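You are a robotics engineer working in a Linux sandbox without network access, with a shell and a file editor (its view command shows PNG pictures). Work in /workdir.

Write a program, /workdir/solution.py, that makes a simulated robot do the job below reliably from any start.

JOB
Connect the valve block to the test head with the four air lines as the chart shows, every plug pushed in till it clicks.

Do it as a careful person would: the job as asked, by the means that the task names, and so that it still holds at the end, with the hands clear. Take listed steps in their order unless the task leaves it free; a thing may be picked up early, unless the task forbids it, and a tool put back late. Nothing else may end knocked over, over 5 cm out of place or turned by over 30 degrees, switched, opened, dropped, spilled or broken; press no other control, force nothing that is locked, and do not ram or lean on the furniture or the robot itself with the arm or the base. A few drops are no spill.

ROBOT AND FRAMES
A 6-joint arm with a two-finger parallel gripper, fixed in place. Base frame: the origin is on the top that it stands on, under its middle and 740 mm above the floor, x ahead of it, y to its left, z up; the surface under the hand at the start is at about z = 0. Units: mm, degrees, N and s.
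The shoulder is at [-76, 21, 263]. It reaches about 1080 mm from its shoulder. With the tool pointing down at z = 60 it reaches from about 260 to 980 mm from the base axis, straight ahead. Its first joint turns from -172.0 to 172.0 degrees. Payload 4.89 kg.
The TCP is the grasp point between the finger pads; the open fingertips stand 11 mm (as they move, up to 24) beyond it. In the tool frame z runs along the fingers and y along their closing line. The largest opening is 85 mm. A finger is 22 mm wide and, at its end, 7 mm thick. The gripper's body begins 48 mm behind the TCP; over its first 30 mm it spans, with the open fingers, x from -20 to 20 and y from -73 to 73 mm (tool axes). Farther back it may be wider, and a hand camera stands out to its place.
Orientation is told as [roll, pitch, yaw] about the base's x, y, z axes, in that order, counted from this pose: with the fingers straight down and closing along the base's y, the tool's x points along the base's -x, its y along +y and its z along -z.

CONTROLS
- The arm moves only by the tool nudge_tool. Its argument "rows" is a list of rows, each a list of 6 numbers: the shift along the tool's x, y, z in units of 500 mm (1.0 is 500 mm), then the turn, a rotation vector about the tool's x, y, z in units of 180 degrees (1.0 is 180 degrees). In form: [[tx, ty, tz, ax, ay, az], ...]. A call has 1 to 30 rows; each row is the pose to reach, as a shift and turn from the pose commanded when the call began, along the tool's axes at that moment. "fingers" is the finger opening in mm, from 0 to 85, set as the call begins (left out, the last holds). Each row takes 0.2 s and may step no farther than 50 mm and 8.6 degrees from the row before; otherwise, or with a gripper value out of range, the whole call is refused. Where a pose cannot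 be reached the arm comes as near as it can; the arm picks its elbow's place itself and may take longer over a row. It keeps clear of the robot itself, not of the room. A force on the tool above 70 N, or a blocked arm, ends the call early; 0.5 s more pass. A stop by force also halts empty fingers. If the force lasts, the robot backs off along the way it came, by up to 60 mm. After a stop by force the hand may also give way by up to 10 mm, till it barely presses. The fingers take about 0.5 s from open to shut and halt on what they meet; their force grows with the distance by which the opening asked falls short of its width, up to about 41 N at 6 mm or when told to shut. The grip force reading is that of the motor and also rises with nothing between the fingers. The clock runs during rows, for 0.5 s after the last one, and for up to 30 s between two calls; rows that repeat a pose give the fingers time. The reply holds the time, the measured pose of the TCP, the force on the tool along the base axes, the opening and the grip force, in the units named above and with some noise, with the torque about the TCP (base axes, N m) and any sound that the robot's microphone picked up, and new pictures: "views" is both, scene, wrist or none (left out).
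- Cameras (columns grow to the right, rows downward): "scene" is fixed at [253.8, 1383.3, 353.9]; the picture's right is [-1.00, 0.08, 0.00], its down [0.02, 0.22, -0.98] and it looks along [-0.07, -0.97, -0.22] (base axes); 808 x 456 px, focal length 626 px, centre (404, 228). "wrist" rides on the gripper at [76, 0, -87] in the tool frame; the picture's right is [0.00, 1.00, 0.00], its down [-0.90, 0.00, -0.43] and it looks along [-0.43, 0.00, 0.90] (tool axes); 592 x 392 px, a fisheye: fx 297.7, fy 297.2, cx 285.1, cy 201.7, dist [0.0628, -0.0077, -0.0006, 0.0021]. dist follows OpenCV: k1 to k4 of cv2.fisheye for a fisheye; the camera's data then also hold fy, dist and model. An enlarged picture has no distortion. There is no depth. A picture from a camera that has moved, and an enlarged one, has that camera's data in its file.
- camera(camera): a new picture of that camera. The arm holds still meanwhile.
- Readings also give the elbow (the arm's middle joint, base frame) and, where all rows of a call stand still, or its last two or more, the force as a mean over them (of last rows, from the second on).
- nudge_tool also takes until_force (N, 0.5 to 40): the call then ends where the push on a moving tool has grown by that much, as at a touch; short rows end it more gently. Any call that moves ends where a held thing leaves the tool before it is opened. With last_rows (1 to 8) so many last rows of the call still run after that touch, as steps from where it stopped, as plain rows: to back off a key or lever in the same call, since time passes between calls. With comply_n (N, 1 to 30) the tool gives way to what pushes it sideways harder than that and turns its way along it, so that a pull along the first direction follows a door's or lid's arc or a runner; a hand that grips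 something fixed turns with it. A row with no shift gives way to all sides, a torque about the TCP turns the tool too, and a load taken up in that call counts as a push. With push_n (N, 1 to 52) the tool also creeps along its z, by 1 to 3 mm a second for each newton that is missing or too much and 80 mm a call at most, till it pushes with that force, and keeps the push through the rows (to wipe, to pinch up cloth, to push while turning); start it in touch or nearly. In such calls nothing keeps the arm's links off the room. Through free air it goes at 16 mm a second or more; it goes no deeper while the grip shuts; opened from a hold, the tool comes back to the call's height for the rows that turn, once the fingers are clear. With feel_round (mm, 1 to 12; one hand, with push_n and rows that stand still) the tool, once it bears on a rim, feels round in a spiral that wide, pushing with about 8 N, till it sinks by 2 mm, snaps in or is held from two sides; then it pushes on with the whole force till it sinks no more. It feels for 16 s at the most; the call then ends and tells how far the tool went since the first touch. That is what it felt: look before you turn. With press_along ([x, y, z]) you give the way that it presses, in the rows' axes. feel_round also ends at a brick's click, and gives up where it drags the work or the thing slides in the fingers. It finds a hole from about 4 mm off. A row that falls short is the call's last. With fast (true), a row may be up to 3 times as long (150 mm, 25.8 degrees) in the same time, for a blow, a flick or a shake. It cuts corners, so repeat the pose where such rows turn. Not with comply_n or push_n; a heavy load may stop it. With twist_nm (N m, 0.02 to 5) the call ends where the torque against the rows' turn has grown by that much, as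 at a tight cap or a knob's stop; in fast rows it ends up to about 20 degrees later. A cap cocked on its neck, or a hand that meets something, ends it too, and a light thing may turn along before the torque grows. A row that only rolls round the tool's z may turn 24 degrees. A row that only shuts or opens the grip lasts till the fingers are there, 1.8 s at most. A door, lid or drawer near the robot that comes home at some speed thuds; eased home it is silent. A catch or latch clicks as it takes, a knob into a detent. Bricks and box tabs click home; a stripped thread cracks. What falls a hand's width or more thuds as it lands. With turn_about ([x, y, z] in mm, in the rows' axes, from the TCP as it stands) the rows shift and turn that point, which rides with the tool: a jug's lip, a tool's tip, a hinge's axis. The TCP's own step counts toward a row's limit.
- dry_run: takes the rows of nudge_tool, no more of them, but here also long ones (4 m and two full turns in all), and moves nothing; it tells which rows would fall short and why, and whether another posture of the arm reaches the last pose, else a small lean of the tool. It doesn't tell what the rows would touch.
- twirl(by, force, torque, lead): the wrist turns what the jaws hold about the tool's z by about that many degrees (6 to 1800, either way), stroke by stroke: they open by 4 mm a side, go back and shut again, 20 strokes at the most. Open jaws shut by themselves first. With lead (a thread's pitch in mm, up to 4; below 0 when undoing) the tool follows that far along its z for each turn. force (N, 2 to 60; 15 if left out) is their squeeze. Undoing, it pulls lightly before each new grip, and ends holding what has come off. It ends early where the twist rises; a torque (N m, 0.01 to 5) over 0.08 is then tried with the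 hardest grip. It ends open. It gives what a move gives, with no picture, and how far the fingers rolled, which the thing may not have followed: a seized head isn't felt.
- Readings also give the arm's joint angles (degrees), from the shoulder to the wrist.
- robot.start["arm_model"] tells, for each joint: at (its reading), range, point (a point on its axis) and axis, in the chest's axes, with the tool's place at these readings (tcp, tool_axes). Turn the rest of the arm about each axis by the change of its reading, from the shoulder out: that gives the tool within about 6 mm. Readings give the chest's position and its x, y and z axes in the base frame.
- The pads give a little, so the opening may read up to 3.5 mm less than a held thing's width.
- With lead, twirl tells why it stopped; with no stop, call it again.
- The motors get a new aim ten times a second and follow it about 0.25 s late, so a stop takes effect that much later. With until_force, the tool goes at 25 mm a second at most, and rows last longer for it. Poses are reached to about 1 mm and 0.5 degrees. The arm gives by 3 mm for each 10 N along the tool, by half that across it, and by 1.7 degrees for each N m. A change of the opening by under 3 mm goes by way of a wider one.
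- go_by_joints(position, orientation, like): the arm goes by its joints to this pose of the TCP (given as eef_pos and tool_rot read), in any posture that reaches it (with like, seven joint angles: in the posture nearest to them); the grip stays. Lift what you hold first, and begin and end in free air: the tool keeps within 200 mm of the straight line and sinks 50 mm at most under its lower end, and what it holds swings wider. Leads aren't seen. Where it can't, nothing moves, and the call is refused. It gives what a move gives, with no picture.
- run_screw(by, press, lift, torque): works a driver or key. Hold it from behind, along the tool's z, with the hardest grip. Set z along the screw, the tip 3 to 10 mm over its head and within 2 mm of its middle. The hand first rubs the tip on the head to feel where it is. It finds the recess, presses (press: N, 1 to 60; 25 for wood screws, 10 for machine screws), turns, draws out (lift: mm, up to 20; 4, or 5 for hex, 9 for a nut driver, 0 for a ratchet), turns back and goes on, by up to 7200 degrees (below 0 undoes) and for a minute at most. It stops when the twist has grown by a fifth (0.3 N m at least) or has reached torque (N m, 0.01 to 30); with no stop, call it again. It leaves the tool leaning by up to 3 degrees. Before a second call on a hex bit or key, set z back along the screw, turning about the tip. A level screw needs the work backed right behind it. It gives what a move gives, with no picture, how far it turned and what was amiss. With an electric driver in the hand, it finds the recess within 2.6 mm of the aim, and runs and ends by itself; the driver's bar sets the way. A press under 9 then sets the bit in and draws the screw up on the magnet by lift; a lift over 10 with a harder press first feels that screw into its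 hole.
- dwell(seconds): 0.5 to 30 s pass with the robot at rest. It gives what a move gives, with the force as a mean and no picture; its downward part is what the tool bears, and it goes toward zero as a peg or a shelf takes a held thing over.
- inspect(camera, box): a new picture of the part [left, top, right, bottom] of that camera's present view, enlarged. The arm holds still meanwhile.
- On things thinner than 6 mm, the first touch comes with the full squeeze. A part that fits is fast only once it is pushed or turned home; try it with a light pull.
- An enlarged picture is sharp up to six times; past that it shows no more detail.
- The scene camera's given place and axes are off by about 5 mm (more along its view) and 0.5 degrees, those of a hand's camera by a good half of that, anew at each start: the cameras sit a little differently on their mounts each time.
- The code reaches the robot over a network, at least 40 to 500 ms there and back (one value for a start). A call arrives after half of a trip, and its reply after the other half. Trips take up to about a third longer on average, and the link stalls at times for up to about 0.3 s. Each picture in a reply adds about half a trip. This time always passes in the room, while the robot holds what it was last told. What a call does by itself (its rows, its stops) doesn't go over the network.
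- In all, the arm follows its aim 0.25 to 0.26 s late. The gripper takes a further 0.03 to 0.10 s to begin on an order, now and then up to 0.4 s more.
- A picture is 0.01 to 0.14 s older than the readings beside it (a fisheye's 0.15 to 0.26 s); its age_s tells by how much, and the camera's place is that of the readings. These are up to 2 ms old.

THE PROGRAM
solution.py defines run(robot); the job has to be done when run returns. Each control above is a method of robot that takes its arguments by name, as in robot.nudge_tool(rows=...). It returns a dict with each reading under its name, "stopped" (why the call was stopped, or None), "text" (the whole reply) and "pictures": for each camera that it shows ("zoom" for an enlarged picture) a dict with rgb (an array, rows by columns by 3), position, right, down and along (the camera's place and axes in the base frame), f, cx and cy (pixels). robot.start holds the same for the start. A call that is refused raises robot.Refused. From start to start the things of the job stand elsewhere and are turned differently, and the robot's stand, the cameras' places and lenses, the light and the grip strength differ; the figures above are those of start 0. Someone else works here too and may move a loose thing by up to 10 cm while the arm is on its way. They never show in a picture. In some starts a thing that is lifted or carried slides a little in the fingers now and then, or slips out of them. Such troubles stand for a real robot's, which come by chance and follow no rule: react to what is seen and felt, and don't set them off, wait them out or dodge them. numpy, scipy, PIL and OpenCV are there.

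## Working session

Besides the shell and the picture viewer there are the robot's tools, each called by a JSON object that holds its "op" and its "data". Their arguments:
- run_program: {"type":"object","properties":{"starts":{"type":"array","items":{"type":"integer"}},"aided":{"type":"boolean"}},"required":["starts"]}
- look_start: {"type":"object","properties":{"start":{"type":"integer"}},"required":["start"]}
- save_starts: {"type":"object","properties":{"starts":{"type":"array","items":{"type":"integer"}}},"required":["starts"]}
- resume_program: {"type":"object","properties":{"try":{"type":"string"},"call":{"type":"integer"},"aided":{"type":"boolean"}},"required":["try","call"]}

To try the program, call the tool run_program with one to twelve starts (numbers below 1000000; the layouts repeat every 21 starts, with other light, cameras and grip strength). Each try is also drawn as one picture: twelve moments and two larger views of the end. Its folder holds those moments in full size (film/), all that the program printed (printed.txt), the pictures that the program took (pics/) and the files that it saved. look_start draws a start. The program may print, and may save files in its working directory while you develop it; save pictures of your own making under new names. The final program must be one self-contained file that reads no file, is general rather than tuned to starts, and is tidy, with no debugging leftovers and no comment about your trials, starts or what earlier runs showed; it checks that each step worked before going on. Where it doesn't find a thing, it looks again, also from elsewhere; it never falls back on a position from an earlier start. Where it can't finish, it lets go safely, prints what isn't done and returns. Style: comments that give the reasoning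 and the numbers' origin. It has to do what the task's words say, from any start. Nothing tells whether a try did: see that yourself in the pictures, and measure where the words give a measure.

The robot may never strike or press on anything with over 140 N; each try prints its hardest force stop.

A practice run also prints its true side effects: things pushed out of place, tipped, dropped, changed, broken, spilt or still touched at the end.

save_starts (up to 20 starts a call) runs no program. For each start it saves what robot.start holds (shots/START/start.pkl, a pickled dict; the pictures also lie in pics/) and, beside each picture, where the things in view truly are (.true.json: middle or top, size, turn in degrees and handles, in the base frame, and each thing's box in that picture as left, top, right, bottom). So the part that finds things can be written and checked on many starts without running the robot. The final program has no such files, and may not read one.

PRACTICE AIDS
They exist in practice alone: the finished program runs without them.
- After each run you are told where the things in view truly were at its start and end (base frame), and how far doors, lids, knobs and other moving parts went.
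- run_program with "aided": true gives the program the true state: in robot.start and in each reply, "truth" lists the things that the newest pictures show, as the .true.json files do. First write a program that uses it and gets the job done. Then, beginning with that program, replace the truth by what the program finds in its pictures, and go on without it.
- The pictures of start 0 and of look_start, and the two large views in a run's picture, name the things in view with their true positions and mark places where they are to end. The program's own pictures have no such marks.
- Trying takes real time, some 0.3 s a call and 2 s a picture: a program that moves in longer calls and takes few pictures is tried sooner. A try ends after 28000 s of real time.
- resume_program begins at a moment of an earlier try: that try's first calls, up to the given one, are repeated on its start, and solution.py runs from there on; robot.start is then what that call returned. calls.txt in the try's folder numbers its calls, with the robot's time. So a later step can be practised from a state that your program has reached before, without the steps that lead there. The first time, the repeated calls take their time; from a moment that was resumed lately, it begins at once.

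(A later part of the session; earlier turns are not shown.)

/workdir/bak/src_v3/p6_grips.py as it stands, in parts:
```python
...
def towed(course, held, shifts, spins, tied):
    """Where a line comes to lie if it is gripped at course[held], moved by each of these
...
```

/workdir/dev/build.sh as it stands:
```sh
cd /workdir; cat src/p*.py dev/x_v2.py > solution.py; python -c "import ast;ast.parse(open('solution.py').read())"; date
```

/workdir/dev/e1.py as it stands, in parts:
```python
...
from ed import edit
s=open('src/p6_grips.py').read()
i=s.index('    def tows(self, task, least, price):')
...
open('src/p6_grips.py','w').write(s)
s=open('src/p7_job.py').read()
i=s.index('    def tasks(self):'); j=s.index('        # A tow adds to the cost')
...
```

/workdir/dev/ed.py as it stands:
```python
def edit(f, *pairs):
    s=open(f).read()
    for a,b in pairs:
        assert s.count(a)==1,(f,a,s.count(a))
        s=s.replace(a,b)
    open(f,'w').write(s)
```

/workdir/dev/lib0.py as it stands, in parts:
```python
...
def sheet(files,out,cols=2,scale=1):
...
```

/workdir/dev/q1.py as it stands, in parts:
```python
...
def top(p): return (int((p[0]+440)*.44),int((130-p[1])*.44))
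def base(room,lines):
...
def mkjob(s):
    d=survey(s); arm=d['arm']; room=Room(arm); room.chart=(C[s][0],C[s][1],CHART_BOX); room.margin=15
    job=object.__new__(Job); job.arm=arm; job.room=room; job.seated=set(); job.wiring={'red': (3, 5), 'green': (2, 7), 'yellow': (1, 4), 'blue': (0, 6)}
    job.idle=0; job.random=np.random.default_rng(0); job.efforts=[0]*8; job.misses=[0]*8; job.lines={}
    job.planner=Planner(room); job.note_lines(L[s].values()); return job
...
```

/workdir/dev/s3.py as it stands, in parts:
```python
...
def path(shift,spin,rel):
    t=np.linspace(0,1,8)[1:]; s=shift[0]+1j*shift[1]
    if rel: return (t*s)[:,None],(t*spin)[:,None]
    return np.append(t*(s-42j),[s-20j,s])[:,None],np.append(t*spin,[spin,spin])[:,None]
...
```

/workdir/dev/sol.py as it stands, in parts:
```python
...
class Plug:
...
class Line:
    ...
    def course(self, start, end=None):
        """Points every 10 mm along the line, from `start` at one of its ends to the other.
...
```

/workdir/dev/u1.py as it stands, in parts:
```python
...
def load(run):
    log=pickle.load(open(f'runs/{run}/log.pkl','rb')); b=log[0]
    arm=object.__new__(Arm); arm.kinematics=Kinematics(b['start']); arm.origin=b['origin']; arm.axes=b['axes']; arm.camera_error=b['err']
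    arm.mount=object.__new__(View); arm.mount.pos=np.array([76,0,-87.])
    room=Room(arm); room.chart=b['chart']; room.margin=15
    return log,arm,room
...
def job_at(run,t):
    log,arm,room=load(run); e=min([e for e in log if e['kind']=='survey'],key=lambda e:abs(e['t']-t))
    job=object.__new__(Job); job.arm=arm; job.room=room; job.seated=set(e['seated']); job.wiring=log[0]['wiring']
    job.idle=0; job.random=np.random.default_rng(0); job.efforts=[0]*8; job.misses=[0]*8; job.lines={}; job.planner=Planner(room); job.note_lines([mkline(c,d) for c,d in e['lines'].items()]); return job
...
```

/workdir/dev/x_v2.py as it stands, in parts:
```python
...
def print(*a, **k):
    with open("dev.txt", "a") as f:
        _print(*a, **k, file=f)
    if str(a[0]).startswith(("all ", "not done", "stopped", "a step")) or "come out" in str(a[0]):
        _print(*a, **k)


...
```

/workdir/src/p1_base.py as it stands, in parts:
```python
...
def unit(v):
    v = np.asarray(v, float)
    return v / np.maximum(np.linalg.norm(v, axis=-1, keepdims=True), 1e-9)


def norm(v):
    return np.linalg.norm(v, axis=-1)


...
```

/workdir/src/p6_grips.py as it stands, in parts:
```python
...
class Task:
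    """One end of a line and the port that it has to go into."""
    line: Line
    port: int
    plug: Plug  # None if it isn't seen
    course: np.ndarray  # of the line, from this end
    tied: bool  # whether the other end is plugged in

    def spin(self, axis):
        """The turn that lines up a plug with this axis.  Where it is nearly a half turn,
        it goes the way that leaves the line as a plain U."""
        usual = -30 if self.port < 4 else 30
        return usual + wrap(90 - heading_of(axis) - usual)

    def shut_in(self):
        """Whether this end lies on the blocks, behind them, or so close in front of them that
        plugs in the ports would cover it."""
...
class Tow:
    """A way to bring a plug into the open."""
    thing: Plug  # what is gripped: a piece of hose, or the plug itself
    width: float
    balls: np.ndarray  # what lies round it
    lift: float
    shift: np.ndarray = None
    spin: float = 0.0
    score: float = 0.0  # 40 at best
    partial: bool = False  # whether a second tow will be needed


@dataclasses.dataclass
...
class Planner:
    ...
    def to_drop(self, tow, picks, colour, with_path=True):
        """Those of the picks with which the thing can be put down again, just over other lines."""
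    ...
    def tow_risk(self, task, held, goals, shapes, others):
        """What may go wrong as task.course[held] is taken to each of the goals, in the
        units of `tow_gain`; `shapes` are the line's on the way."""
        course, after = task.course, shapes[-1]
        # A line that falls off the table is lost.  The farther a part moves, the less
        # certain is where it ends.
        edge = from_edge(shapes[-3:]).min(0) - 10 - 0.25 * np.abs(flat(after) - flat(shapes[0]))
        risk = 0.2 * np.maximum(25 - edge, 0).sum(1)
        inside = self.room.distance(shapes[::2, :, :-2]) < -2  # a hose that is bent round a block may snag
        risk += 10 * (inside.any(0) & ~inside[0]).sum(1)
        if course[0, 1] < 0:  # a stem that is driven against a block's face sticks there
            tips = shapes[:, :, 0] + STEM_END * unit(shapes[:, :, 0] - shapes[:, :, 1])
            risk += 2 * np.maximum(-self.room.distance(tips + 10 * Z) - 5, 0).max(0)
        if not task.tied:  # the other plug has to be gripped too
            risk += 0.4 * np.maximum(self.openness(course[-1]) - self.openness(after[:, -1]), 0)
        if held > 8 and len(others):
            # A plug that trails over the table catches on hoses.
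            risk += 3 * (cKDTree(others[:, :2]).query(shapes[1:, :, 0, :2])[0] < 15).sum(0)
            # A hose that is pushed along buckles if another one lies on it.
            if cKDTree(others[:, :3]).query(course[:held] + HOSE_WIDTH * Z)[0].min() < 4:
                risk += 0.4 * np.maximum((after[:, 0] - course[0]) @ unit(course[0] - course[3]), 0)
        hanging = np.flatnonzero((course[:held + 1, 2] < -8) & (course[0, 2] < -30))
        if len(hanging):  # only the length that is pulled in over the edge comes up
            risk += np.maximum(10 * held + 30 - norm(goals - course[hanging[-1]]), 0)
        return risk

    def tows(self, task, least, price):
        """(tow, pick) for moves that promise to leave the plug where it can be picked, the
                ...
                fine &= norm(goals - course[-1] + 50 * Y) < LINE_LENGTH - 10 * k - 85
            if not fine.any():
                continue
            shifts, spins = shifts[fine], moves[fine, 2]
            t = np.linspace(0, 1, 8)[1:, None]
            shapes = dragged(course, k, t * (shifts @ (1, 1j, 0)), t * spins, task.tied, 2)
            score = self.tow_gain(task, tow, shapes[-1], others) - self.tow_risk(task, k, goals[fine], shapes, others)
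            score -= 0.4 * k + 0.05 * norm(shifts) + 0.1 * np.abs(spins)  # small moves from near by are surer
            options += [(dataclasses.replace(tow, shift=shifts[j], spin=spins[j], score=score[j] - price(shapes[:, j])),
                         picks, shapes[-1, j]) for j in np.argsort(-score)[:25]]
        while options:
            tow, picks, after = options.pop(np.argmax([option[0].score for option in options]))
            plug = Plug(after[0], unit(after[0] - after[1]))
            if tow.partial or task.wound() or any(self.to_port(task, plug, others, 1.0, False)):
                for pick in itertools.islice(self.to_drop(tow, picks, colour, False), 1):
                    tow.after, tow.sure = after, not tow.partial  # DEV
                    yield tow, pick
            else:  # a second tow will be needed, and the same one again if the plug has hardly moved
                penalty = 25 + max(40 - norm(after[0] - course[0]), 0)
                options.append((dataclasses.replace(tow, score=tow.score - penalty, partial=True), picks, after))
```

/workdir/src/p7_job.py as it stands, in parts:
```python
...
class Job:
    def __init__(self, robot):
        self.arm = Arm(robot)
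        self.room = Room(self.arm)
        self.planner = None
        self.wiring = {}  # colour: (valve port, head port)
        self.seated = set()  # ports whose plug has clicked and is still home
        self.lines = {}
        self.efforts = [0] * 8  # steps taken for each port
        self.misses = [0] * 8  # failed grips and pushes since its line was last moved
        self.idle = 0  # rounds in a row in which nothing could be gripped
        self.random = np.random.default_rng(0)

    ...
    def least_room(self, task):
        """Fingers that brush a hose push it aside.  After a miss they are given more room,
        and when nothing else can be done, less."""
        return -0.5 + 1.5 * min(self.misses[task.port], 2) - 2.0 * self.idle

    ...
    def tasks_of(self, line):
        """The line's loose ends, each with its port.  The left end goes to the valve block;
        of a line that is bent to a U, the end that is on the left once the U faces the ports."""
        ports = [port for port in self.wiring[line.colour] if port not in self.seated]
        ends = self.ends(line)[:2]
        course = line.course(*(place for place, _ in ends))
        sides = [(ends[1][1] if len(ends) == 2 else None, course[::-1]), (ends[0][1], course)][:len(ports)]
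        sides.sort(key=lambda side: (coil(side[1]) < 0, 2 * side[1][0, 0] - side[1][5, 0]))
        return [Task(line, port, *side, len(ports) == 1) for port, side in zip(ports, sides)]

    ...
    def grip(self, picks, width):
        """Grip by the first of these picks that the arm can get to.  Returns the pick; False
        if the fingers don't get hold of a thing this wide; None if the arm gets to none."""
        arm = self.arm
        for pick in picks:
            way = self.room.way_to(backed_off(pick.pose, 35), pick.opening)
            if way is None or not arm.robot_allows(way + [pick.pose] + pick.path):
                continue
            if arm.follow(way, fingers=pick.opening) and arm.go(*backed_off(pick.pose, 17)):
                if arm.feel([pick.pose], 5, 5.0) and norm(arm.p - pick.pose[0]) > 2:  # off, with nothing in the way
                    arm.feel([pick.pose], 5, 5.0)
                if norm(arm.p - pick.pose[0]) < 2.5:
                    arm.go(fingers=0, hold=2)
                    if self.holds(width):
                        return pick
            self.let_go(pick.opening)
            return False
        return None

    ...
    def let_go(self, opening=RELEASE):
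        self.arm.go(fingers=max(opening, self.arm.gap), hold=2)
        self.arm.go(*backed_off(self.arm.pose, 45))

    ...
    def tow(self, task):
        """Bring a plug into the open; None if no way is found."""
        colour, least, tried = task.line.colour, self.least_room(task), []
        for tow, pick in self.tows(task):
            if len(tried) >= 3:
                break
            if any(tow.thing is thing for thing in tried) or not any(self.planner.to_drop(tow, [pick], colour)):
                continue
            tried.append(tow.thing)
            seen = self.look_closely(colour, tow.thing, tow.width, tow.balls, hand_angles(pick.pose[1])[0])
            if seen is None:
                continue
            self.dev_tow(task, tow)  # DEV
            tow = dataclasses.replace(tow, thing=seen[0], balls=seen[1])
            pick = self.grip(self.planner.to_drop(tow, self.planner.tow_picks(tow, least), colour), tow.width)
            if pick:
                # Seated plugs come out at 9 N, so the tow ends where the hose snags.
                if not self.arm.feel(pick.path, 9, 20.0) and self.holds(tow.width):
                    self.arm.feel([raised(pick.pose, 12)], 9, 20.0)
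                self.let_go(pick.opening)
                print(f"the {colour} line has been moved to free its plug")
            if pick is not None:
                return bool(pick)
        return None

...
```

{"op": "run_program", "data": {"starts": [282,303,324,345,366,254,260,269,258,271,262,270]}}

```text
start 282: the program ran to its end; ended at 1291 s after 616 calls; force stops 0; side effects: none; picture: runs/050_start282/film.png
truly, at the start (base frame, mm): blue air line middle [411.0, 219.0, 10.0]; blue air plug middle [683.0, 191.0, 7.0], turned 75.0 degrees; blue air plug middle [138.0, 197.0, 8.0], turned -110.0 degrees; yellow air line middle [520.0, 389.0, 4.0]; yellow air plug middle [796.0, 382.0, 7.0], turned -84.0 degrees; yellow air plug middle [244.0, 397.0, 7.0], turned 87.0 degrees; green air line middle [364.0, 221.0, 8.0]; green air plug middle [638.0, 228.0, 8.0], turned -170.0 degrees; green air plug middle [94.0, 179.0, 7.0], turned 97.0 degrees; red air line middle [488.0, 243.0, 4.0]; red air plug middle [764.0, 261.0, 7.0], turned 92.0 degrees; red air plug middle [212.0, 225.0, 7.0], turned -68.0 degrees; air line chart middle [811.0, -33.0, 133.0], turned -153.0 degrees
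truly, at the end (base frame, mm): blue air line middle [406.0, 300.0, 28.0]; blue air plug middle [574.0, 197.0, 40.0], turned -177.0 degrees; blue air plug middle [265.0, 196.0, 40.0], turned -178.0 degrees; yellow air line middle [403.0, 323.0, 20.0]; yellow air plug middle [535.0, 196.0, 40.0], turned -154.0 degrees; yellow air plug middle [345.0, 196.0, 40.0], turned 4.0 degrees; green air line middle [353.0, 303.0, 30.0]; green air plug middle [495.0, 196.0, 41.0], turned -3.0 degrees; green air plug middle [225.0, 196.0, 40.0], turned 1.0 degrees; red air line middle [393.0, 334.0, 23.0]; red air plug middle [455.0, 196.0, 40.0], turned 175.0 degrees; red air plug middle [305.0, 196.0, 40.0], turned -178.0 degrees
all four lines are connected as the chart shows

start 303: the program ran to its end; ended at 584 s after 315 calls; force stops 0; side effects: none; picture: runs/050_start303/film.png
truly, at the start (base frame, mm): blue air line middle [411.0, 219.0, 10.0]; blue air plug middle [683.0, 191.0, 7.0], turned 75.0 degrees; blue air plug middle [138.0, 197.0, 8.0], turned -110.0 degrees; yellow air line middle [520.0, 389.0, 4.0]; yellow air plug middle [797.0, 382.0, 7.0], turned -84.0 degrees; yellow air plug middle [244.0, 397.0, 7.0], turned 87.0 degrees; green air line middle [364.0, 221.0, 8.0]; green air plug middle [638.0, 228.0, 8.0], turned -170.0 degrees; green air plug middle [94.0, 179.0, 7.0], turned 97.0 degrees; red air line middle [488.0, 242.0, 4.0]; red air plug middle [764.0, 261.0, 7.0], turned 92.0 degrees; red air plug middle [212.0, 225.0, 7.0], turned -68.0 degrees
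truly, at the end (base frame, mm): blue air line middle [410.0, 319.0, 22.0]; blue air plug middle [575.0, 196.0, 40.0], turned 0.0 degrees; blue air plug middle [265.0, 196.0, 40.0], turned 1.0 degrees; yellow air line middle [413.0, 329.0, 21.0]; yellow air plug middle [535.0, 196.0, 40.0], turned -9.0 degrees; yellow air plug middle [345.0, 196.0, 40.0], turned 2.0 degrees; green air line middle [378.0, 324.0, 24.0]; green air plug middle [495.0, 196.0, 40.0], turned 180.0 degrees; green air plug middle [225.0, 196.0, 40.0], turned -177.0 degrees; red air line middle [397.0, 334.0, 23.0]; red air plug middle [455.0, 196.0, 40.0], turned 178.0 degrees; red air plug middle [305.0, 196.0, 40.0], turned -179.0 degrees
the green plug has come out of the head's fourth port
all four lines are connected as the chart shows

start 324: the program ran to its end; ended at 610 s after 332 calls; force stops 0; side effects: none; picture: runs/050_start324/film.png
truly, at the start (base frame, mm): blue air line middle [411.0, 219.0, 10.0]; blue air plug middle [683.0, 191.0, 7.0], turned 75.0 degrees; blue air plug middle [138.0, 197.0, 8.0], turned -110.0 degrees; yellow air line middle [520.0, 389.0, 4.0]; yellow air plug middle [796.0, 382.0, 7.0], turned -84.0 degrees; yellow air plug middle [244.0, 397.0, 7.0], turned 87.0 degrees; green air line middle [364.0, 221.0, 8.0]; green air plug middle [638.0, 228.0, 8.0], turned -170.0 degrees; green air plug middle [94.0, 179.0, 7.0], turned 97.0 degrees; red air line middle [488.0, 243.0, 4.0]; red air plug middle [764.0, 261.0, 7.0], turned 92.0 degrees; red air plug middle [212.0, 225.0, 7.0], turned -68.0 degrees
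truly, at the end (base frame, mm): blue air line middle [400.0, 311.0, 24.0]; blue air plug middle [574.0, 196.0, 40.0], turned 2.0 degrees; blue air plug middle [265.0, 196.0, 40.0], turned 0.0 degrees; yellow air line middle [405.0, 325.0, 20.0]; yellow air plug middle [535.0, 196.0, 40.0], turned -4.0 degrees; yellow air plug middle [345.0, 196.0, 40.0], turned 6.0 degrees; green air line middle [349.0, 321.0, 26.0]; green air plug middle [495.0, 196.0, 40.0], turned -30.0 degrees; green air plug middle [225.0, 196.0, 40.0], turned 178.0 degrees; red air line middle [388.0, 334.0, 20.0]; red air plug middle [455.0, 196.0, 40.0], turned -1.0 degrees; red air plug middle [305.0, 196.0, 40.0], turned 2.0 degrees
all four lines are connected as the chart shows

start 345: the program ran to its end; ended at 526 s after 298 calls; force stops 0; side effects: none; picture: runs/050_start345/film.png
truly, at the start (base frame, mm): blue air line middle [411.0, 219.0, 10.0]; blue air plug middle [683.0, 191.0, 7.0], turned 75.0 degrees; blue air plug middle [138.0, 197.0, 8.0], turned -110.0 degrees; yellow air line middle [520.0, 389.0, 4.0]; yellow air plug middle [796.0, 382.0, 7.0], turned -84.0 degrees; yellow air plug middle [244.0, 397.0, 7.0], turned 87.0 degrees; green air line middle [364.0, 221.0, 8.0]; green air plug middle [638.0, 228.0, 8.0], turned -170.0 degrees; green air plug middle [94.0, 179.0, 7.0], turned 97.0 degrees; red air line middle [488.0, 243.0, 4.0]; red air plug middle [764.0, 261.0, 7.0], turned 92.0 degrees; red air plug middle [212.0, 225.0, 7.0], turned -68.0 degrees
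truly, at the end (base frame, mm): blue air line middle [405.0, 315.0, 23.0]; blue air plug middle [574.0, 196.0, 40.0], turned 1.0 degrees; blue air plug middle [265.0, 197.0, 40.0], turned -1.0 degrees; yellow air line middle [408.0, 328.0, 19.0]; yellow air plug middle [535.0, 196.0, 40.0], turned -26.0 degrees; yellow air plug middle [345.0, 196.0, 40.0], turned 5.0 degrees; green air line middle [360.0, 320.0, 25.0]; green air plug middle [495.0, 196.0, 40.0], turned 180.0 degrees; green air plug middle [225.0, 196.0, 40.0], turned -179.0 degrees; red air line middle [389.0, 333.0, 21.0]; red air plug middle [455.0, 196.0, 40.0], turned -1.0 degrees; red air plug middle [305.0, 196.0, 40.0], turned 1.0 degrees
all four lines are connected as the chart shows

start 366: the program ran to its end; ended at 695 s after 328 calls; force stops 0; side effects: none; picture: runs/050_start366/film.png
truly, at the start (base frame, mm): blue air line middle [411.0, 219.0, 10.0]; blue air plug middle [683.0, 191.0, 7.0], turned 75.0 degrees; blue air plug middle [138.0, 197.0, 8.0], turned -110.0 degrees; yellow air line middle [520.0, 389.0, 4.0]; yellow air plug middle [797.0, 382.0, 7.0], turned -84.0 degrees; yellow air plug middle [244.0, 397.0, 7.0], turned 87.0 degrees; green air line middle [364.0, 221.0, 8.0]; green air plug middle [638.0, 228.0, 8.0], turned -170.0 degrees; green air plug middle [94.0, 179.0, 7.0], turned 97.0 degrees; red air line middle [488.0, 242.0, 4.0]; red air plug middle [764.0, 261.0, 7.0], turned 92.0 degrees; red air plug middle [212.0, 225.0, 7.0], turned -68.0 degrees
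truly, at the end (base frame, mm): blue air line middle [405.0, 315.0, 23.0]; blue air plug middle [574.0, 196.0, 40.0], turned 1.0 degrees; blue air plug middle [265.0, 196.0, 40.0], turned 0.0 degrees; yellow air line middle [407.0, 327.0, 19.0]; yellow air plug middle [535.0, 196.0, 40.0], turned -8.0 degrees; yellow air plug middle [345.0, 196.0, 40.0], turned 2.0 degrees; green air line middle [361.0, 321.0, 26.0]; green air plug middle [495.0, 196.0, 40.0], turned 179.0 degrees; green air plug middle [225.0, 196.0, 40.0], turned -179.0 degrees; red air line middle [393.0, 333.0, 22.0]; red air plug middle [455.0, 196.0, 40.0], turned 173.0 degrees; red air plug middle [305.0, 196.0, 40.0], turned -177.0 degrees
all four lines are connected as the chart shows

start 254: the program ran to its end; ended at 474 s after 270 calls; force stops 0; side effects: none; picture: runs/050_start254/film.png
truly, at the start (base frame, mm): blue air line middle [399.0, 326.0, 5.0]; blue air plug middle [662.0, 244.0, 7.0], turned -110.0 degrees; blue air plug middle [128.0, 369.0, 7.0], turned 88.0 degrees; yellow air line middle [512.0, 342.0, 4.0]; yellow air plug middle [784.0, 372.0, 7.0], turned -78.0 degrees; yellow air plug middle [241.0, 380.0, 8.0], turned 130.0 degrees; green air line middle [303.0, 256.0, 4.0]; green air plug middle [580.0, 243.0, 7.0], turned 84.0 degrees; green air plug middle [27.0, 267.0, 7.0], turned 86.0 degrees; red air line middle [491.0, 420.0, 4.0]; red air plug middle [767.0, 438.0, 7.0], turned 91.0 degrees; red air plug middle [214.0, 412.0, 7.0], turned -91.0 degrees; air line chart middle [801.0, 39.0, 133.0], turned -156.0 degrees
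truly, at the end (base frame, mm): blue air line middle [403.0, 368.0, 23.0]; blue air plug middle [574.0, 246.0, 40.0], turned -178.0 degrees; blue air plug middle [265.0, 246.0, 40.0], turned 178.0 degrees; yellow air line middle [412.0, 379.0, 22.0]; yellow air plug middle [535.0, 246.0, 40.0], turned -178.0 degrees; yellow air plug middle [345.0, 246.0, 40.0], turned -3.0 degrees; green air line middle [362.0, 376.0, 19.0]; green air plug middle [495.0, 246.0, 40.0], turned -8.0 degrees; green air plug middle [225.0, 246.0, 40.0], turned -1.0 degrees; red air line middle [399.0, 386.0, 24.0]; red air plug middle [455.0, 246.0, 40.0], turned -2.0 degrees; red air plug middle [305.0, 246.0, 40.0], turned 1.0 degrees
all four lines are connected as the chart shows

start 260: the program ran to its end; ended at 672 s after 366 calls; force stops 0; side effects: none; picture: runs/050_start260/film.png
truly, at the start (base frame, mm): blue air line middle [515.0, 290.0, 4.0]; blue air plug middle [790.0, 290.0, 7.0], turned 87.0 degrees; blue air plug middle [250.0, 237.0, 7.0], turned 108.0 degrees; yellow air line middle [417.0, 233.0, 8.0]; yellow air plug middle [691.0, 195.0, 7.0], turned 89.0 degrees; yellow air plug middle [152.0, 308.0, 7.0], turned -112.0 degrees; green air line middle [623.0, 249.0, 4.0]; green air plug middle [899.0, 258.0, 7.0], turned 89.0 degrees; green air plug middle [351.0, 210.0, 7.0], turned 101.0 degrees; red air line middle [679.0, 337.0, 4.0]; red air plug middle [955.0, 350.0, 7.0], turned 89.0 degrees; red air plug middle [403.0, 325.0, 7.0], turned -86.0 degrees
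truly, at the end (base frame, mm): blue air line middle [562.0, 320.0, 22.0]; blue air plug middle [725.0, 196.0, 40.0], turned -178.0 degrees; blue air plug middle [415.0, 196.0, 40.0], turned 171.0 degrees; yellow air line middle [566.0, 331.0, 24.0]; yellow air plug middle [685.0, 196.0, 40.0], turned -180.0 degrees; yellow air plug middle [495.0, 196.0, 40.0], turned -179.0 degrees; green air line middle [530.0, 321.0, 23.0]; green air plug middle [645.0, 196.0, 40.0], turned -40.0 degrees; green air plug middle [375.0, 196.0, 40.0], turned -174.0 degrees; red air line middle [541.0, 338.0, 24.0]; red air plug middle [605.0, 196.0, 40.0], turned -109.0 degrees; red air plug middle [455.0, 196.0, 40.0], turned 0.0 degrees
all four lines are connected as the chart shows

start 269: the program ran to its end; ended at 624 s after 334 calls; force stops 0; side effects: none; picture: runs/050_start269/film.png
truly, at the start (base frame, mm): blue air line middle [520.0, 344.0, 4.0]; blue air plug middle [795.0, 338.0, 7.0], turned 93.0 degrees; blue air plug middle [246.0, 337.0, 7.0], turned 96.0 degrees; yellow air line middle [676.0, 357.0, 27.0]; yellow air plug middle [925.0, 444.0, 7.0], turned -86.0 degrees; yellow air plug middle [496.0, 176.0, 74.0], turned -162.0 degrees; green air line middle [515.0, 282.0, 4.0]; green air plug middle [791.0, 271.0, 7.0], turned 80.0 degrees; green air plug middle [239.0, 293.0, 7.0], turned 84.0 degrees; red air line middle [468.0, 307.0, 35.0]; red air plug middle [370.0, 243.0, 13.0], turned 130.0 degrees; red air plug middle [300.0, 403.0, 8.0], turned -110.0 degrees
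truly, at the end (base frame, mm): blue air line middle [512.0, 369.0, 18.0]; blue air plug middle [674.0, 246.0, 40.0], turned -176.0 degrees; blue air plug middle [365.0, 246.0, 40.0], turned 24.0 degrees; yellow air line middle [507.0, 378.0, 22.0]; yellow air plug middle [635.0, 246.0, 40.0], turned -173.0 degrees; yellow air plug middle [445.0, 246.0, 40.0], turned 2.0 degrees; green air line middle [465.0, 377.0, 20.0]; green air plug middle [595.0, 246.0, 40.0], turned -37.0 degrees; green air plug middle [325.0, 247.0, 40.0], turned -174.0 degrees; red air line middle [488.0, 387.0, 23.0]; red air plug middle [555.0, 247.0, 40.0], turned 180.0 degrees; red air plug middle [405.0, 246.0, 40.0], turned -3.0 degrees
all four lines are connected as the chart shows

start 258: the program ran to its end; ended at 892 s after 428 calls; force stops 0; side effects: none; picture: runs/050_start258/film.png
truly, at the start (base frame, mm): blue air line middle [352.0, -384.0, 36.0]; blue air plug middle [198.0, -572.0, 96.0], turned -66.0 degrees; blue air plug middle [401.0, -125.0, 7.0], turned 174.0 degrees; yellow air line middle [495.0, -506.0, 4.0]; yellow air plug middle [510.0, -782.0, 7.0], turned -169.0 degrees; yellow air plug middle [480.0, -229.0, 7.0], turned 1.0 degrees; green air line middle [320.0, -394.0, 4.0]; green air plug middle [349.0, -669.0, 7.0], turned -3.0 degrees; green air plug middle [290.0, -119.0, 7.0], turned 2.0 degrees; red air line middle [376.0, -513.0, 4.0]; red air plug middle [424.0, -785.0, 7.0], turned 4.0 degrees; red air plug middle [328.0, -240.0, 7.0], turned -168.0 degrees
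truly, at the end (base frame, mm): blue air line middle [418.0, -423.0, 21.0]; blue air plug middle [295.0, -574.0, 40.0], turned -54.0 degrees; blue air plug middle [295.0, -265.0, 40.0], turned 90.0 degrees; yellow air line middle [422.0, -399.0, 25.0]; yellow air plug middle [295.0, -535.0, 40.0], turned 158.0 degrees; yellow air plug middle [295.0, -344.0, 40.0], turned -91.0 degrees; green air line middle [426.0, -355.0, 22.0]; green air plug middle [295.0, -495.0, 40.0], turned 89.0 degrees; green air plug middle [295.0, -225.0, 40.0], turned 89.0 degrees; red air line middle [436.0, -366.0, 23.0]; red air plug middle [295.0, -455.0, 40.0], turned 95.0 degrees; red air plug middle [295.0, -305.0, 40.0], turned -90.0 degrees
all four lines are connected as the chart shows

start 271: the program ran to its end; ended at 592 s after 321 calls; force stops 0; side effects: none; picture: runs/050_start271/film.png
truly, at the start (base frame, mm): blue air line middle [430.0, -480.0, 4.0]; blue air plug middle [456.0, -755.0, 7.0], turned 1.0 degrees; blue air plug middle [377.0, -211.0, 7.0], turned 16.0 degrees; yellow air line middle [332.0, -383.0, 31.0]; yellow air plug middle [209.0, -580.0, 129.0], turned -64.0 degrees; yellow air plug middle [356.0, -122.0, 7.0], turned -178.0 degrees; green air line middle [364.0, -469.0, 7.0]; green air plug middle [409.0, -742.0, 7.0], turned 8.0 degrees; green air plug middle [326.0, -195.0, 7.0], turned -175.0 degrees; red air line middle [453.0, -356.0, 4.0]; red air plug middle [508.0, -626.0, 7.0], turned 10.0 degrees; red air plug middle [392.0, -87.0, 7.0], turned 0.0 degrees; air line chart middle [93.0, -817.0, 133.0], turned 117.0 degrees
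truly, at the end (base frame, mm): blue air line middle [420.0, -417.0, 21.0]; blue air plug middle [296.0, -575.0, 40.0], turned -106.0 degrees; blue air plug middle [296.0, -265.0, 40.0], turned 90.0 degrees; yellow air line middle [433.0, -429.0, 21.0]; yellow air plug middle [296.0, -535.0, 40.0], turned -90.0 degrees; yellow air plug middle [296.0, -345.0, 40.0], turned -90.0 degrees; green air line middle [426.0, -356.0, 18.0]; green air plug middle [296.0, -495.0, 40.0], turned -92.0 degrees; green air plug middle [296.0, -225.0, 40.0], turned -87.0 degrees; red air line middle [432.0, -393.0, 23.0]; red air plug middle [296.0, -455.0, 40.0], turned -126.0 degrees; red air plug middle [296.0, -305.0, 40.0], turned -87.0 degrees
all four lines are connected as the chart shows

start 262: the program ran to its end; ended at 538 s after 307 calls; force stops 0; side effects: none; picture: runs/050_start262/film.png
truly, at the start (base frame, mm): blue air line middle [389.0, -511.0, 4.0]; blue air plug middle [387.0, -787.0, 7.0], turned -4.0 degrees; blue air plug middle [392.0, -234.0, 7.0], turned -2.0 degrees; yellow air line middle [462.0, -411.0, 4.0]; yellow air plug middle [485.0, -686.0, 7.0], turned 3.0 degrees; yellow air plug middle [417.0, -140.0, 7.0], turned 13.0 degrees; green air line middle [356.0, -492.0, 4.0]; green air plug middle [351.0, -768.0, 7.0], turned -10.0 degrees; green air plug middle [362.0, -215.0, 7.0], turned -5.0 degrees; red air line middle [459.0, -464.0, 5.0]; red air plug middle [421.0, -734.0, 7.0], turned 179.0 degrees; red air plug middle [564.0, -213.0, -8.0], turned 40.0 degrees
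truly, at the end (base frame, mm): blue air line middle [419.0, -513.0, 18.0]; blue air plug middle [295.0, -675.0, 40.0], turned 92.0 degrees; blue air plug middle [296.0, -365.0, 40.0], turned 70.0 degrees; yellow air line middle [427.0, -509.0, 21.0]; yellow air plug middle [295.0, -635.0, 40.0], turned -135.0 degrees; yellow air plug middle [296.0, -445.0, 40.0], turned -84.0 degrees; green air line middle [427.0, -462.0, 19.0]; green air plug middle [295.0, -595.0, 39.0], turned 103.0 degrees; green air plug middle [296.0, -325.0, 39.0], turned -77.0 degrees; red air line middle [434.0, -493.0, 24.0]; red air plug middle [295.0, -555.0, 40.0], turned -89.0 degrees; red air plug middle [295.0, -405.0, 40.0], turned -103.0 degrees
all four lines are connected as the chart shows

start 270: the program ran to its end; ended at 538 s after 306 calls; force stops 0; side effects: none; picture: runs/050_start270/film.png
truly, at the start (base frame, mm): blue air line middle [450.0, 235.0, 4.0]; blue air plug middle [721.0, 192.0, 7.0], turned 83.0 degrees; blue air plug middle [178.0, 280.0, 7.0], turned 84.0 degrees; yellow air line middle [579.0, 258.0, 10.0]; yellow air plug middle [846.0, 327.0, 7.0], turned -79.0 degrees; yellow air plug middle [308.0, 204.0, 7.0], turned 97.0 degrees; green air line middle [581.0, 290.0, 4.0]; green air plug middle [850.0, 237.0, 7.0], turned 84.0 degrees; green air plug middle [314.0, 360.0, 7.0], turned 74.0 degrees; red air line middle [405.0, 329.0, 6.0]; red air plug middle [675.0, 274.0, 7.0], turned -106.0 degrees; red air plug middle [133.0, 380.0, 8.0], turned 96.0 degrees; air line chart middle [847.0, -47.0, 133.0], turned -158.0 degrees
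truly, at the end (base frame, mm): blue air line middle [462.0, 320.0, 19.0]; blue air plug middle [625.0, 196.0, 40.0], turned -180.0 degrees; blue air plug middle [315.0, 196.0, 40.0], turned -1.0 degrees; yellow air line middle [464.0, 333.0, 26.0]; yellow air plug middle [585.0, 196.0, 40.0], turned 180.0 degrees; yellow air plug middle [395.0, 196.0, 40.0], turned -179.0 degrees; green air line middle [432.0, 321.0, 21.0]; green air plug middle [545.0, 196.0, 40.0], turned 178.0 degrees; green air plug middle [275.0, 196.0, 40.0], turned 9.0 degrees; red air line middle [447.0, 335.0, 24.0]; red air plug middle [505.0, 196.0, 40.0], turned 178.0 degrees; red air plug middle [355.0, 196.0, 40.0], turned -178.0 degrees
all four lines are connected as the chart shows
```

```bash
cd /workdir && python dev/show.py 050_start282 050_start258; cut -c1-150 runs/050_start282/dev.txt | grep -v "lean\|has been moved\|has clicked" | sed -n 12,70p; echo; cut -c1-150 runs/050_start258/dev.txt | grep -v "lean\|has been moved\|has clicked"
```

```text
  t428 tow green 7 (236 -38 7) seen -> True
     by (94 -76 11) w 7.0 shift (61 -51) -60 lift 35 score 17 True
     at (66 -67 110)     grip -> None 0 []
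     by (-58 -98 7) w 7.0 shift (-8 -44) -30 lift 35 score 14 True
  t476 tow blue 6 (147 -71 8) seen -> True
  t543 connect green 7 (185 -110 7) 12 -> True
  t593 connect blue 0 (-159 -132 7) 177 -> True
  t637 connect blue 6 (414 -153 9) 6 -> True
     by (314 -166 25) w 7.0 shift (14 79) -60 lift 38 score 3 True
  t685 tow green 2 (16 -61 31) seen -> True
     by (186 -182 9) w 7.0 shift (-22 39) 30 lift 48 score 25 True
  t726 tow green 2 (14 -59 25) seen -> True
     by (164 -186 9) w 7.0 shift (-8 44) 30 lift 45 score 31 True
  t765 tow green 2 (11 -60 23) seen -> True
     by (310 -138 40) w 7.0 shift (23 39) -30 lift 35 score 14 True
  t803 tow green 2 (12 -61 22) seen -> True
     by (341 -134 36) w 7.0 shift (-8 44) -60 lift 35 score 18 True
  t857 tow green 2 (11 -61 21) seen -> True
     by (309 -131 40) w 7.0 shift (34 29) -60 lift 35 score 11 True
  t905 tow green 2 (9 -63 20) seen -> True
     by (333 -127 44) w 7.0 shift (8 44) 0 lift 35 score -15 False
  t953 tow green 2 (5 -65 8) seen -> True
     by (188 -174 6) w 7.0 shift (-8 44) 30 lift 44 score 58 True
  t1004 tow green 2 (3 -69 8) seen -> True
     by (209 -161 13) w 7.0 shift (-8 44) 30 lift 36 score 65 True
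  t1042 tow green 2 (1 -71 8) seen -> True
     by (192 -170 7) w 7.0 shift (-8 44) 60 lift 41 score 68 True
  t1081 tow green 2 (-2 -74 8) seen -> True
     by (205 -168 12) w 7.0 shift (8 44) 30 lift 35 score 69 True
  t1121 tow green 2 (0 -78 8) seen -> True
     by (214 -167 16) w 7.0 shift (-22 39) 30 lift 35 score 76 True
  t1168 tow green 2 (-4 -84 8) seen -> True
     by (-19 -94 7) w 14.0 shift (-8 -44) 30 lift 35 score 96 True
  t1207 tow green 2 (-19 -94 7) seen -> True
  t1245 connect green 2 (-31 -124 7) 158 -> True
all four lines are connected as the chart shows

bench [ 284.  -574.6    0. ] 90.01 [-0.83 -1.3  -0.5   0.3  -0.18  0.17] {'r': (3, 5), 'g': (2, 7), 'y': (1, 4), 'b': (0, 6)}
     by (4 84 95) w 14.0 shift (-169 -62) 30 lift 40 score 28 True
  t75 tow blue 0 (4 84 95) seen -> True
     by (208 -71 4) w 7.0 shift (8 -44) -30 lift 35 score 16 True
  t146 tow red 5 (333 -44 7) seen -> True
  t213 connect yellow 4 (344 -196 7) 2 -> True
  t287 connect yellow 1 (-205 -226 7) 179 -> True
     by (180 -130 4) w 7.0 shift (0 0) -30 lift 37 score 30 True
  t352 tow blue 6 (348 -170 7) seen -> True
  t401 connect blue 6 (344 -188 7) -17 -> True
  t446 connect blue 0 (-138 -23 7) 156 -> True
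  t484 connect red 3 (-199 -136 7) -169 -> True
  t538 connect red 5 (493 -127 7) 39 -> True
     by (172 -32 4) w 7.0 shift (-22 -123) -60 lift 35 score 10 True
     at (182 -62 92)     grip -> None 0 []
     by (-92 -64 7) w 14.0 shift (169 -62) -60 lift 35 score -51 True
  t586 tow green 7 (453 -6 7) seen -> True
     by (-32 -247 4) w 7.0 shift (22 123) 0 lift 100 score 31 True
     t 682 heard None stop stopped in row 2: the force on the tool changed by as much a F (-0 -0 -6) at (-34 -246 44) gap 5.0
  t663 tow green 2 (-50 -259 -51) unseen -> True
     by (-19 -228 4) w 7.0 shift (-22 123) 0 lift 100 score 30 True
  t703 tow green 2 (-46 -259 -51) unseen -> True
     by (223 -61 4) w 7.0 shift (-14 -79) 0 lift 39 score 29 True
  t744 tow green 7 (387 -40 7) seen -> True
  t797 connect green 7 (371 -101 7) 14 -> True
  t852 connect green 2 (-53 -90 7) 78 -> True
all four lines are connected as the chart shows
```

View /workdir/dev/a.png

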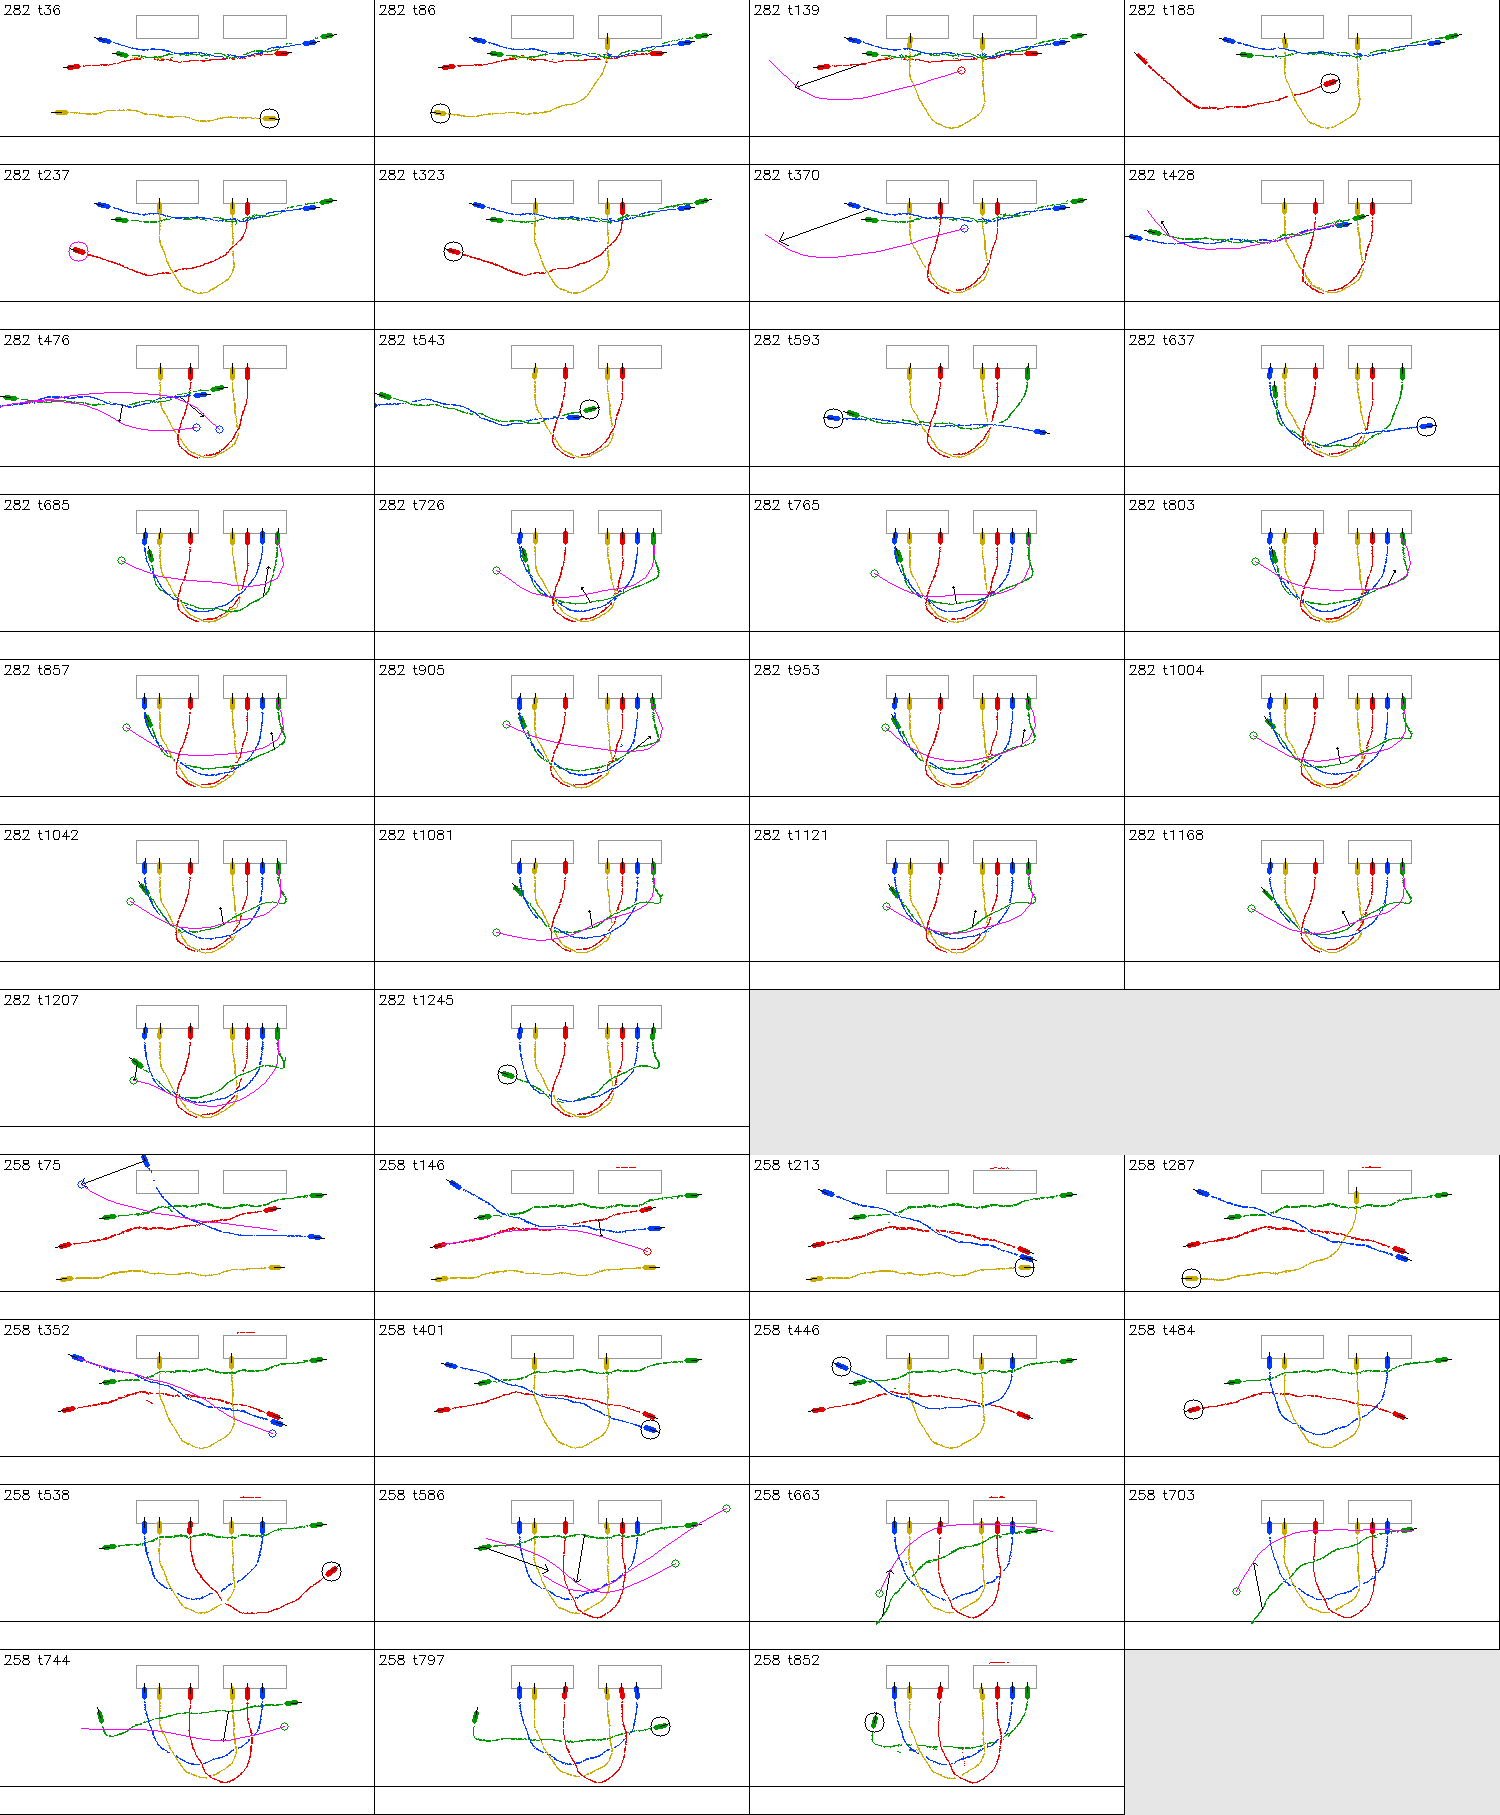

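```bash
cd /workdir && grep -n "^def unit" -A3 src/p1_base.py; python - <<'EOF'
import sys; sys.path.insert(0,'dev')
from ed import edit
edit('src/p6_grips.py',
('''    tied: bool  # whether the other end is plugged in
''','''    tied: bool  # whether the other end is plugged in
    towed: list = ()  # for each earlier tow, where the plug lay and where it was to go
'''),
('''    partial: bool = False  # whether a second tow will be needed
''','''    partial: bool = False  # whether a second tow will be needed
    after: np.ndarray = None  # the line's shape
'''),
('''        hanging = np.flatnonzero(''','''        for place, aim in task.towed:  # if it is still there, other hoses bar that way
            if norm(place - course[0]) < 30:
                risk += 30 * np.maximum(unit(after[:, 0] - course[0]) @ unit(aim - place), 0)
        hanging = np.flatnonzero('''),
('''            options += [(dataclasses.replace(tow, shift=shifts[j], spin=spins[j], score=score[j] - price(shapes[:, j])),
                         picks, shapes[-1, j]) for j in np.argsort(-score)[:25]]
        while options:
            tow, picks, after = options.pop(np.argmax([option[0].score for option in options]))
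            plug = Plug(after[0], unit(after[0] - after[1]))
''','''            options += [(dataclasses.replace(tow, shift=shifts[j], spin=spins[j], score=score[j] - price(shapes[:, j]),
                                             after=shapes[-1, j]), picks) for j in np.argsort(-score)[:25]]
        while options:
            tow, picks = options.pop(np.argmax([option[0].score for option in options]))
            plug = Plug(tow.after[0], unit(tow.after[0] - tow.after[1]))
'''),
('''                    tow.after, tow.sure = after, not tow.partial  # DEV
''',''),
('''                penalty = 25 + max(40 - norm(after[0] - course[0]), 0)
                options.append((dataclasses.replace(tow, score=tow.score - penalty, partial=True), picks, after))
''','''                penalty = 25 + max(40 - norm(plug.middle - course[0]), 0)
                options.append((dataclasses.replace(tow, score=tow.score - penalty, partial=True), picks))
'''))
edit('src/p7_job.py',
('''        self.idle = 0  #''','''        self.towed = [[] for _ in range(8)]  # see Task
        self.idle = 0  #'''),
('''Task(line, port, *side, len(ports) == 1) for''','''Task(line, port, *side, len(ports) == 1, self.towed[port]) for'''),
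('''        colour, least, tried = task.line.colour, self.least_room(task), []
        for tow, pick in self.tows(task):
            if len(tried) >= 3:
                break
            if any(tow.thing is thing for thing in tried) or not any(self.planner.to_drop(tow, [pick], colour)):
                continue
            tried.append(tow.thing)
''','''        colour, least, tried = task.line.colour, self.least_room(task), []
        for tow, pick in self.tows(task):
            # A much poorer tow may do harm; it waits till there is nothing else to do.
            if len(tried) >= 3 or (tried and tow.score < tried[0].score - 40 and not self.idle):
                break
            if any(tow.thing is other.thing for other in tried) or not any(self.planner.to_drop(tow, [pick], colour)):
                continue
            tried.append(tow)
'''),
('''                self.let_go(pick.opening)
                print(f"the {colour} line has been moved''','''                self.let_go(pick.opening)
                self.towed[task.port].append((task.course[0], tow.after[0]))
                print(f"the {colour} line has been moved'''))
edit('dev/x_v2.py',('tow.sure','not tow.partial'))
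edit('dev/u1.py',('job.idle=0; job.random','job.towed=[[] for _ in range(8)]; job.idle=0; job.random'))
EOF
cat > dev/w18.py <<'EOF'
# replay tow memory on logged runs; draw the tow now chosen where memory bites
from u1 import *
from q1 import base,top
import sys
ims=[]
for run in sys.argv[1:]:
    log=pickle.load(open(f'runs/{run}/log.pkl','rb')); mem={}; last=None; n=0
    for e in log:
        if e['kind']=='survey': S=e
        if e['kind']=='tow' and S is not last:
            last=S; c=e['colour']; M=mem.setdefault(c,[])
            if any(norm(p-e['course'][0])<30 for p,_ in M) and n<4:
                n+=1
                job=job_at(run,S['t']); job.towed=[M]*8
                T=min(job.tasks_of(job.lines[c]),key=lambda x:norm(x.course[0]-e['course'][0]))
                tw=next(job.tows(T),(None,))[0]; im=base(job.room,job.lines)
                for z,col in (((e['at'],e['shift'],e['after']),(170,170,170)),(tw and (tw.thing.middle,tw.shift,tw.after),(255,0,255))):
                    if z is None: continue
                    cv2.arrowedLine(im,top(z[0]),top(z[0]+z[1]),tuple(int(c*.6) for c in col),1); cv2.polylines(im,[np.array([top(p) for p in z[2]])],False,col,1); cv2.circle(im,top(z[2][0]),4,col,1)
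                cv2.putText(im,f"{run} t{S['t']:.0f} {c}{T.port} {tw and round(tw.score)}",(3,14),0,.45,(0,0,0)); ims.append(im)
            M.append((e['course'][0],e['after'][0]))
print(len(ims)); sheet(ims[:27],'dev/a.png',3)
EOF
OMP_NUM_THREADS=1 python dev/w18.py $(cd runs; ls -d 050* 049* 047* 044*)
```

```text
33:def unit(v):
34-    v = np.asarray(v, float)
35-    return v / np.maximum(np.linalg.norm(v, axis=-1, keepdims=True), 1e-9)
36-
27
```

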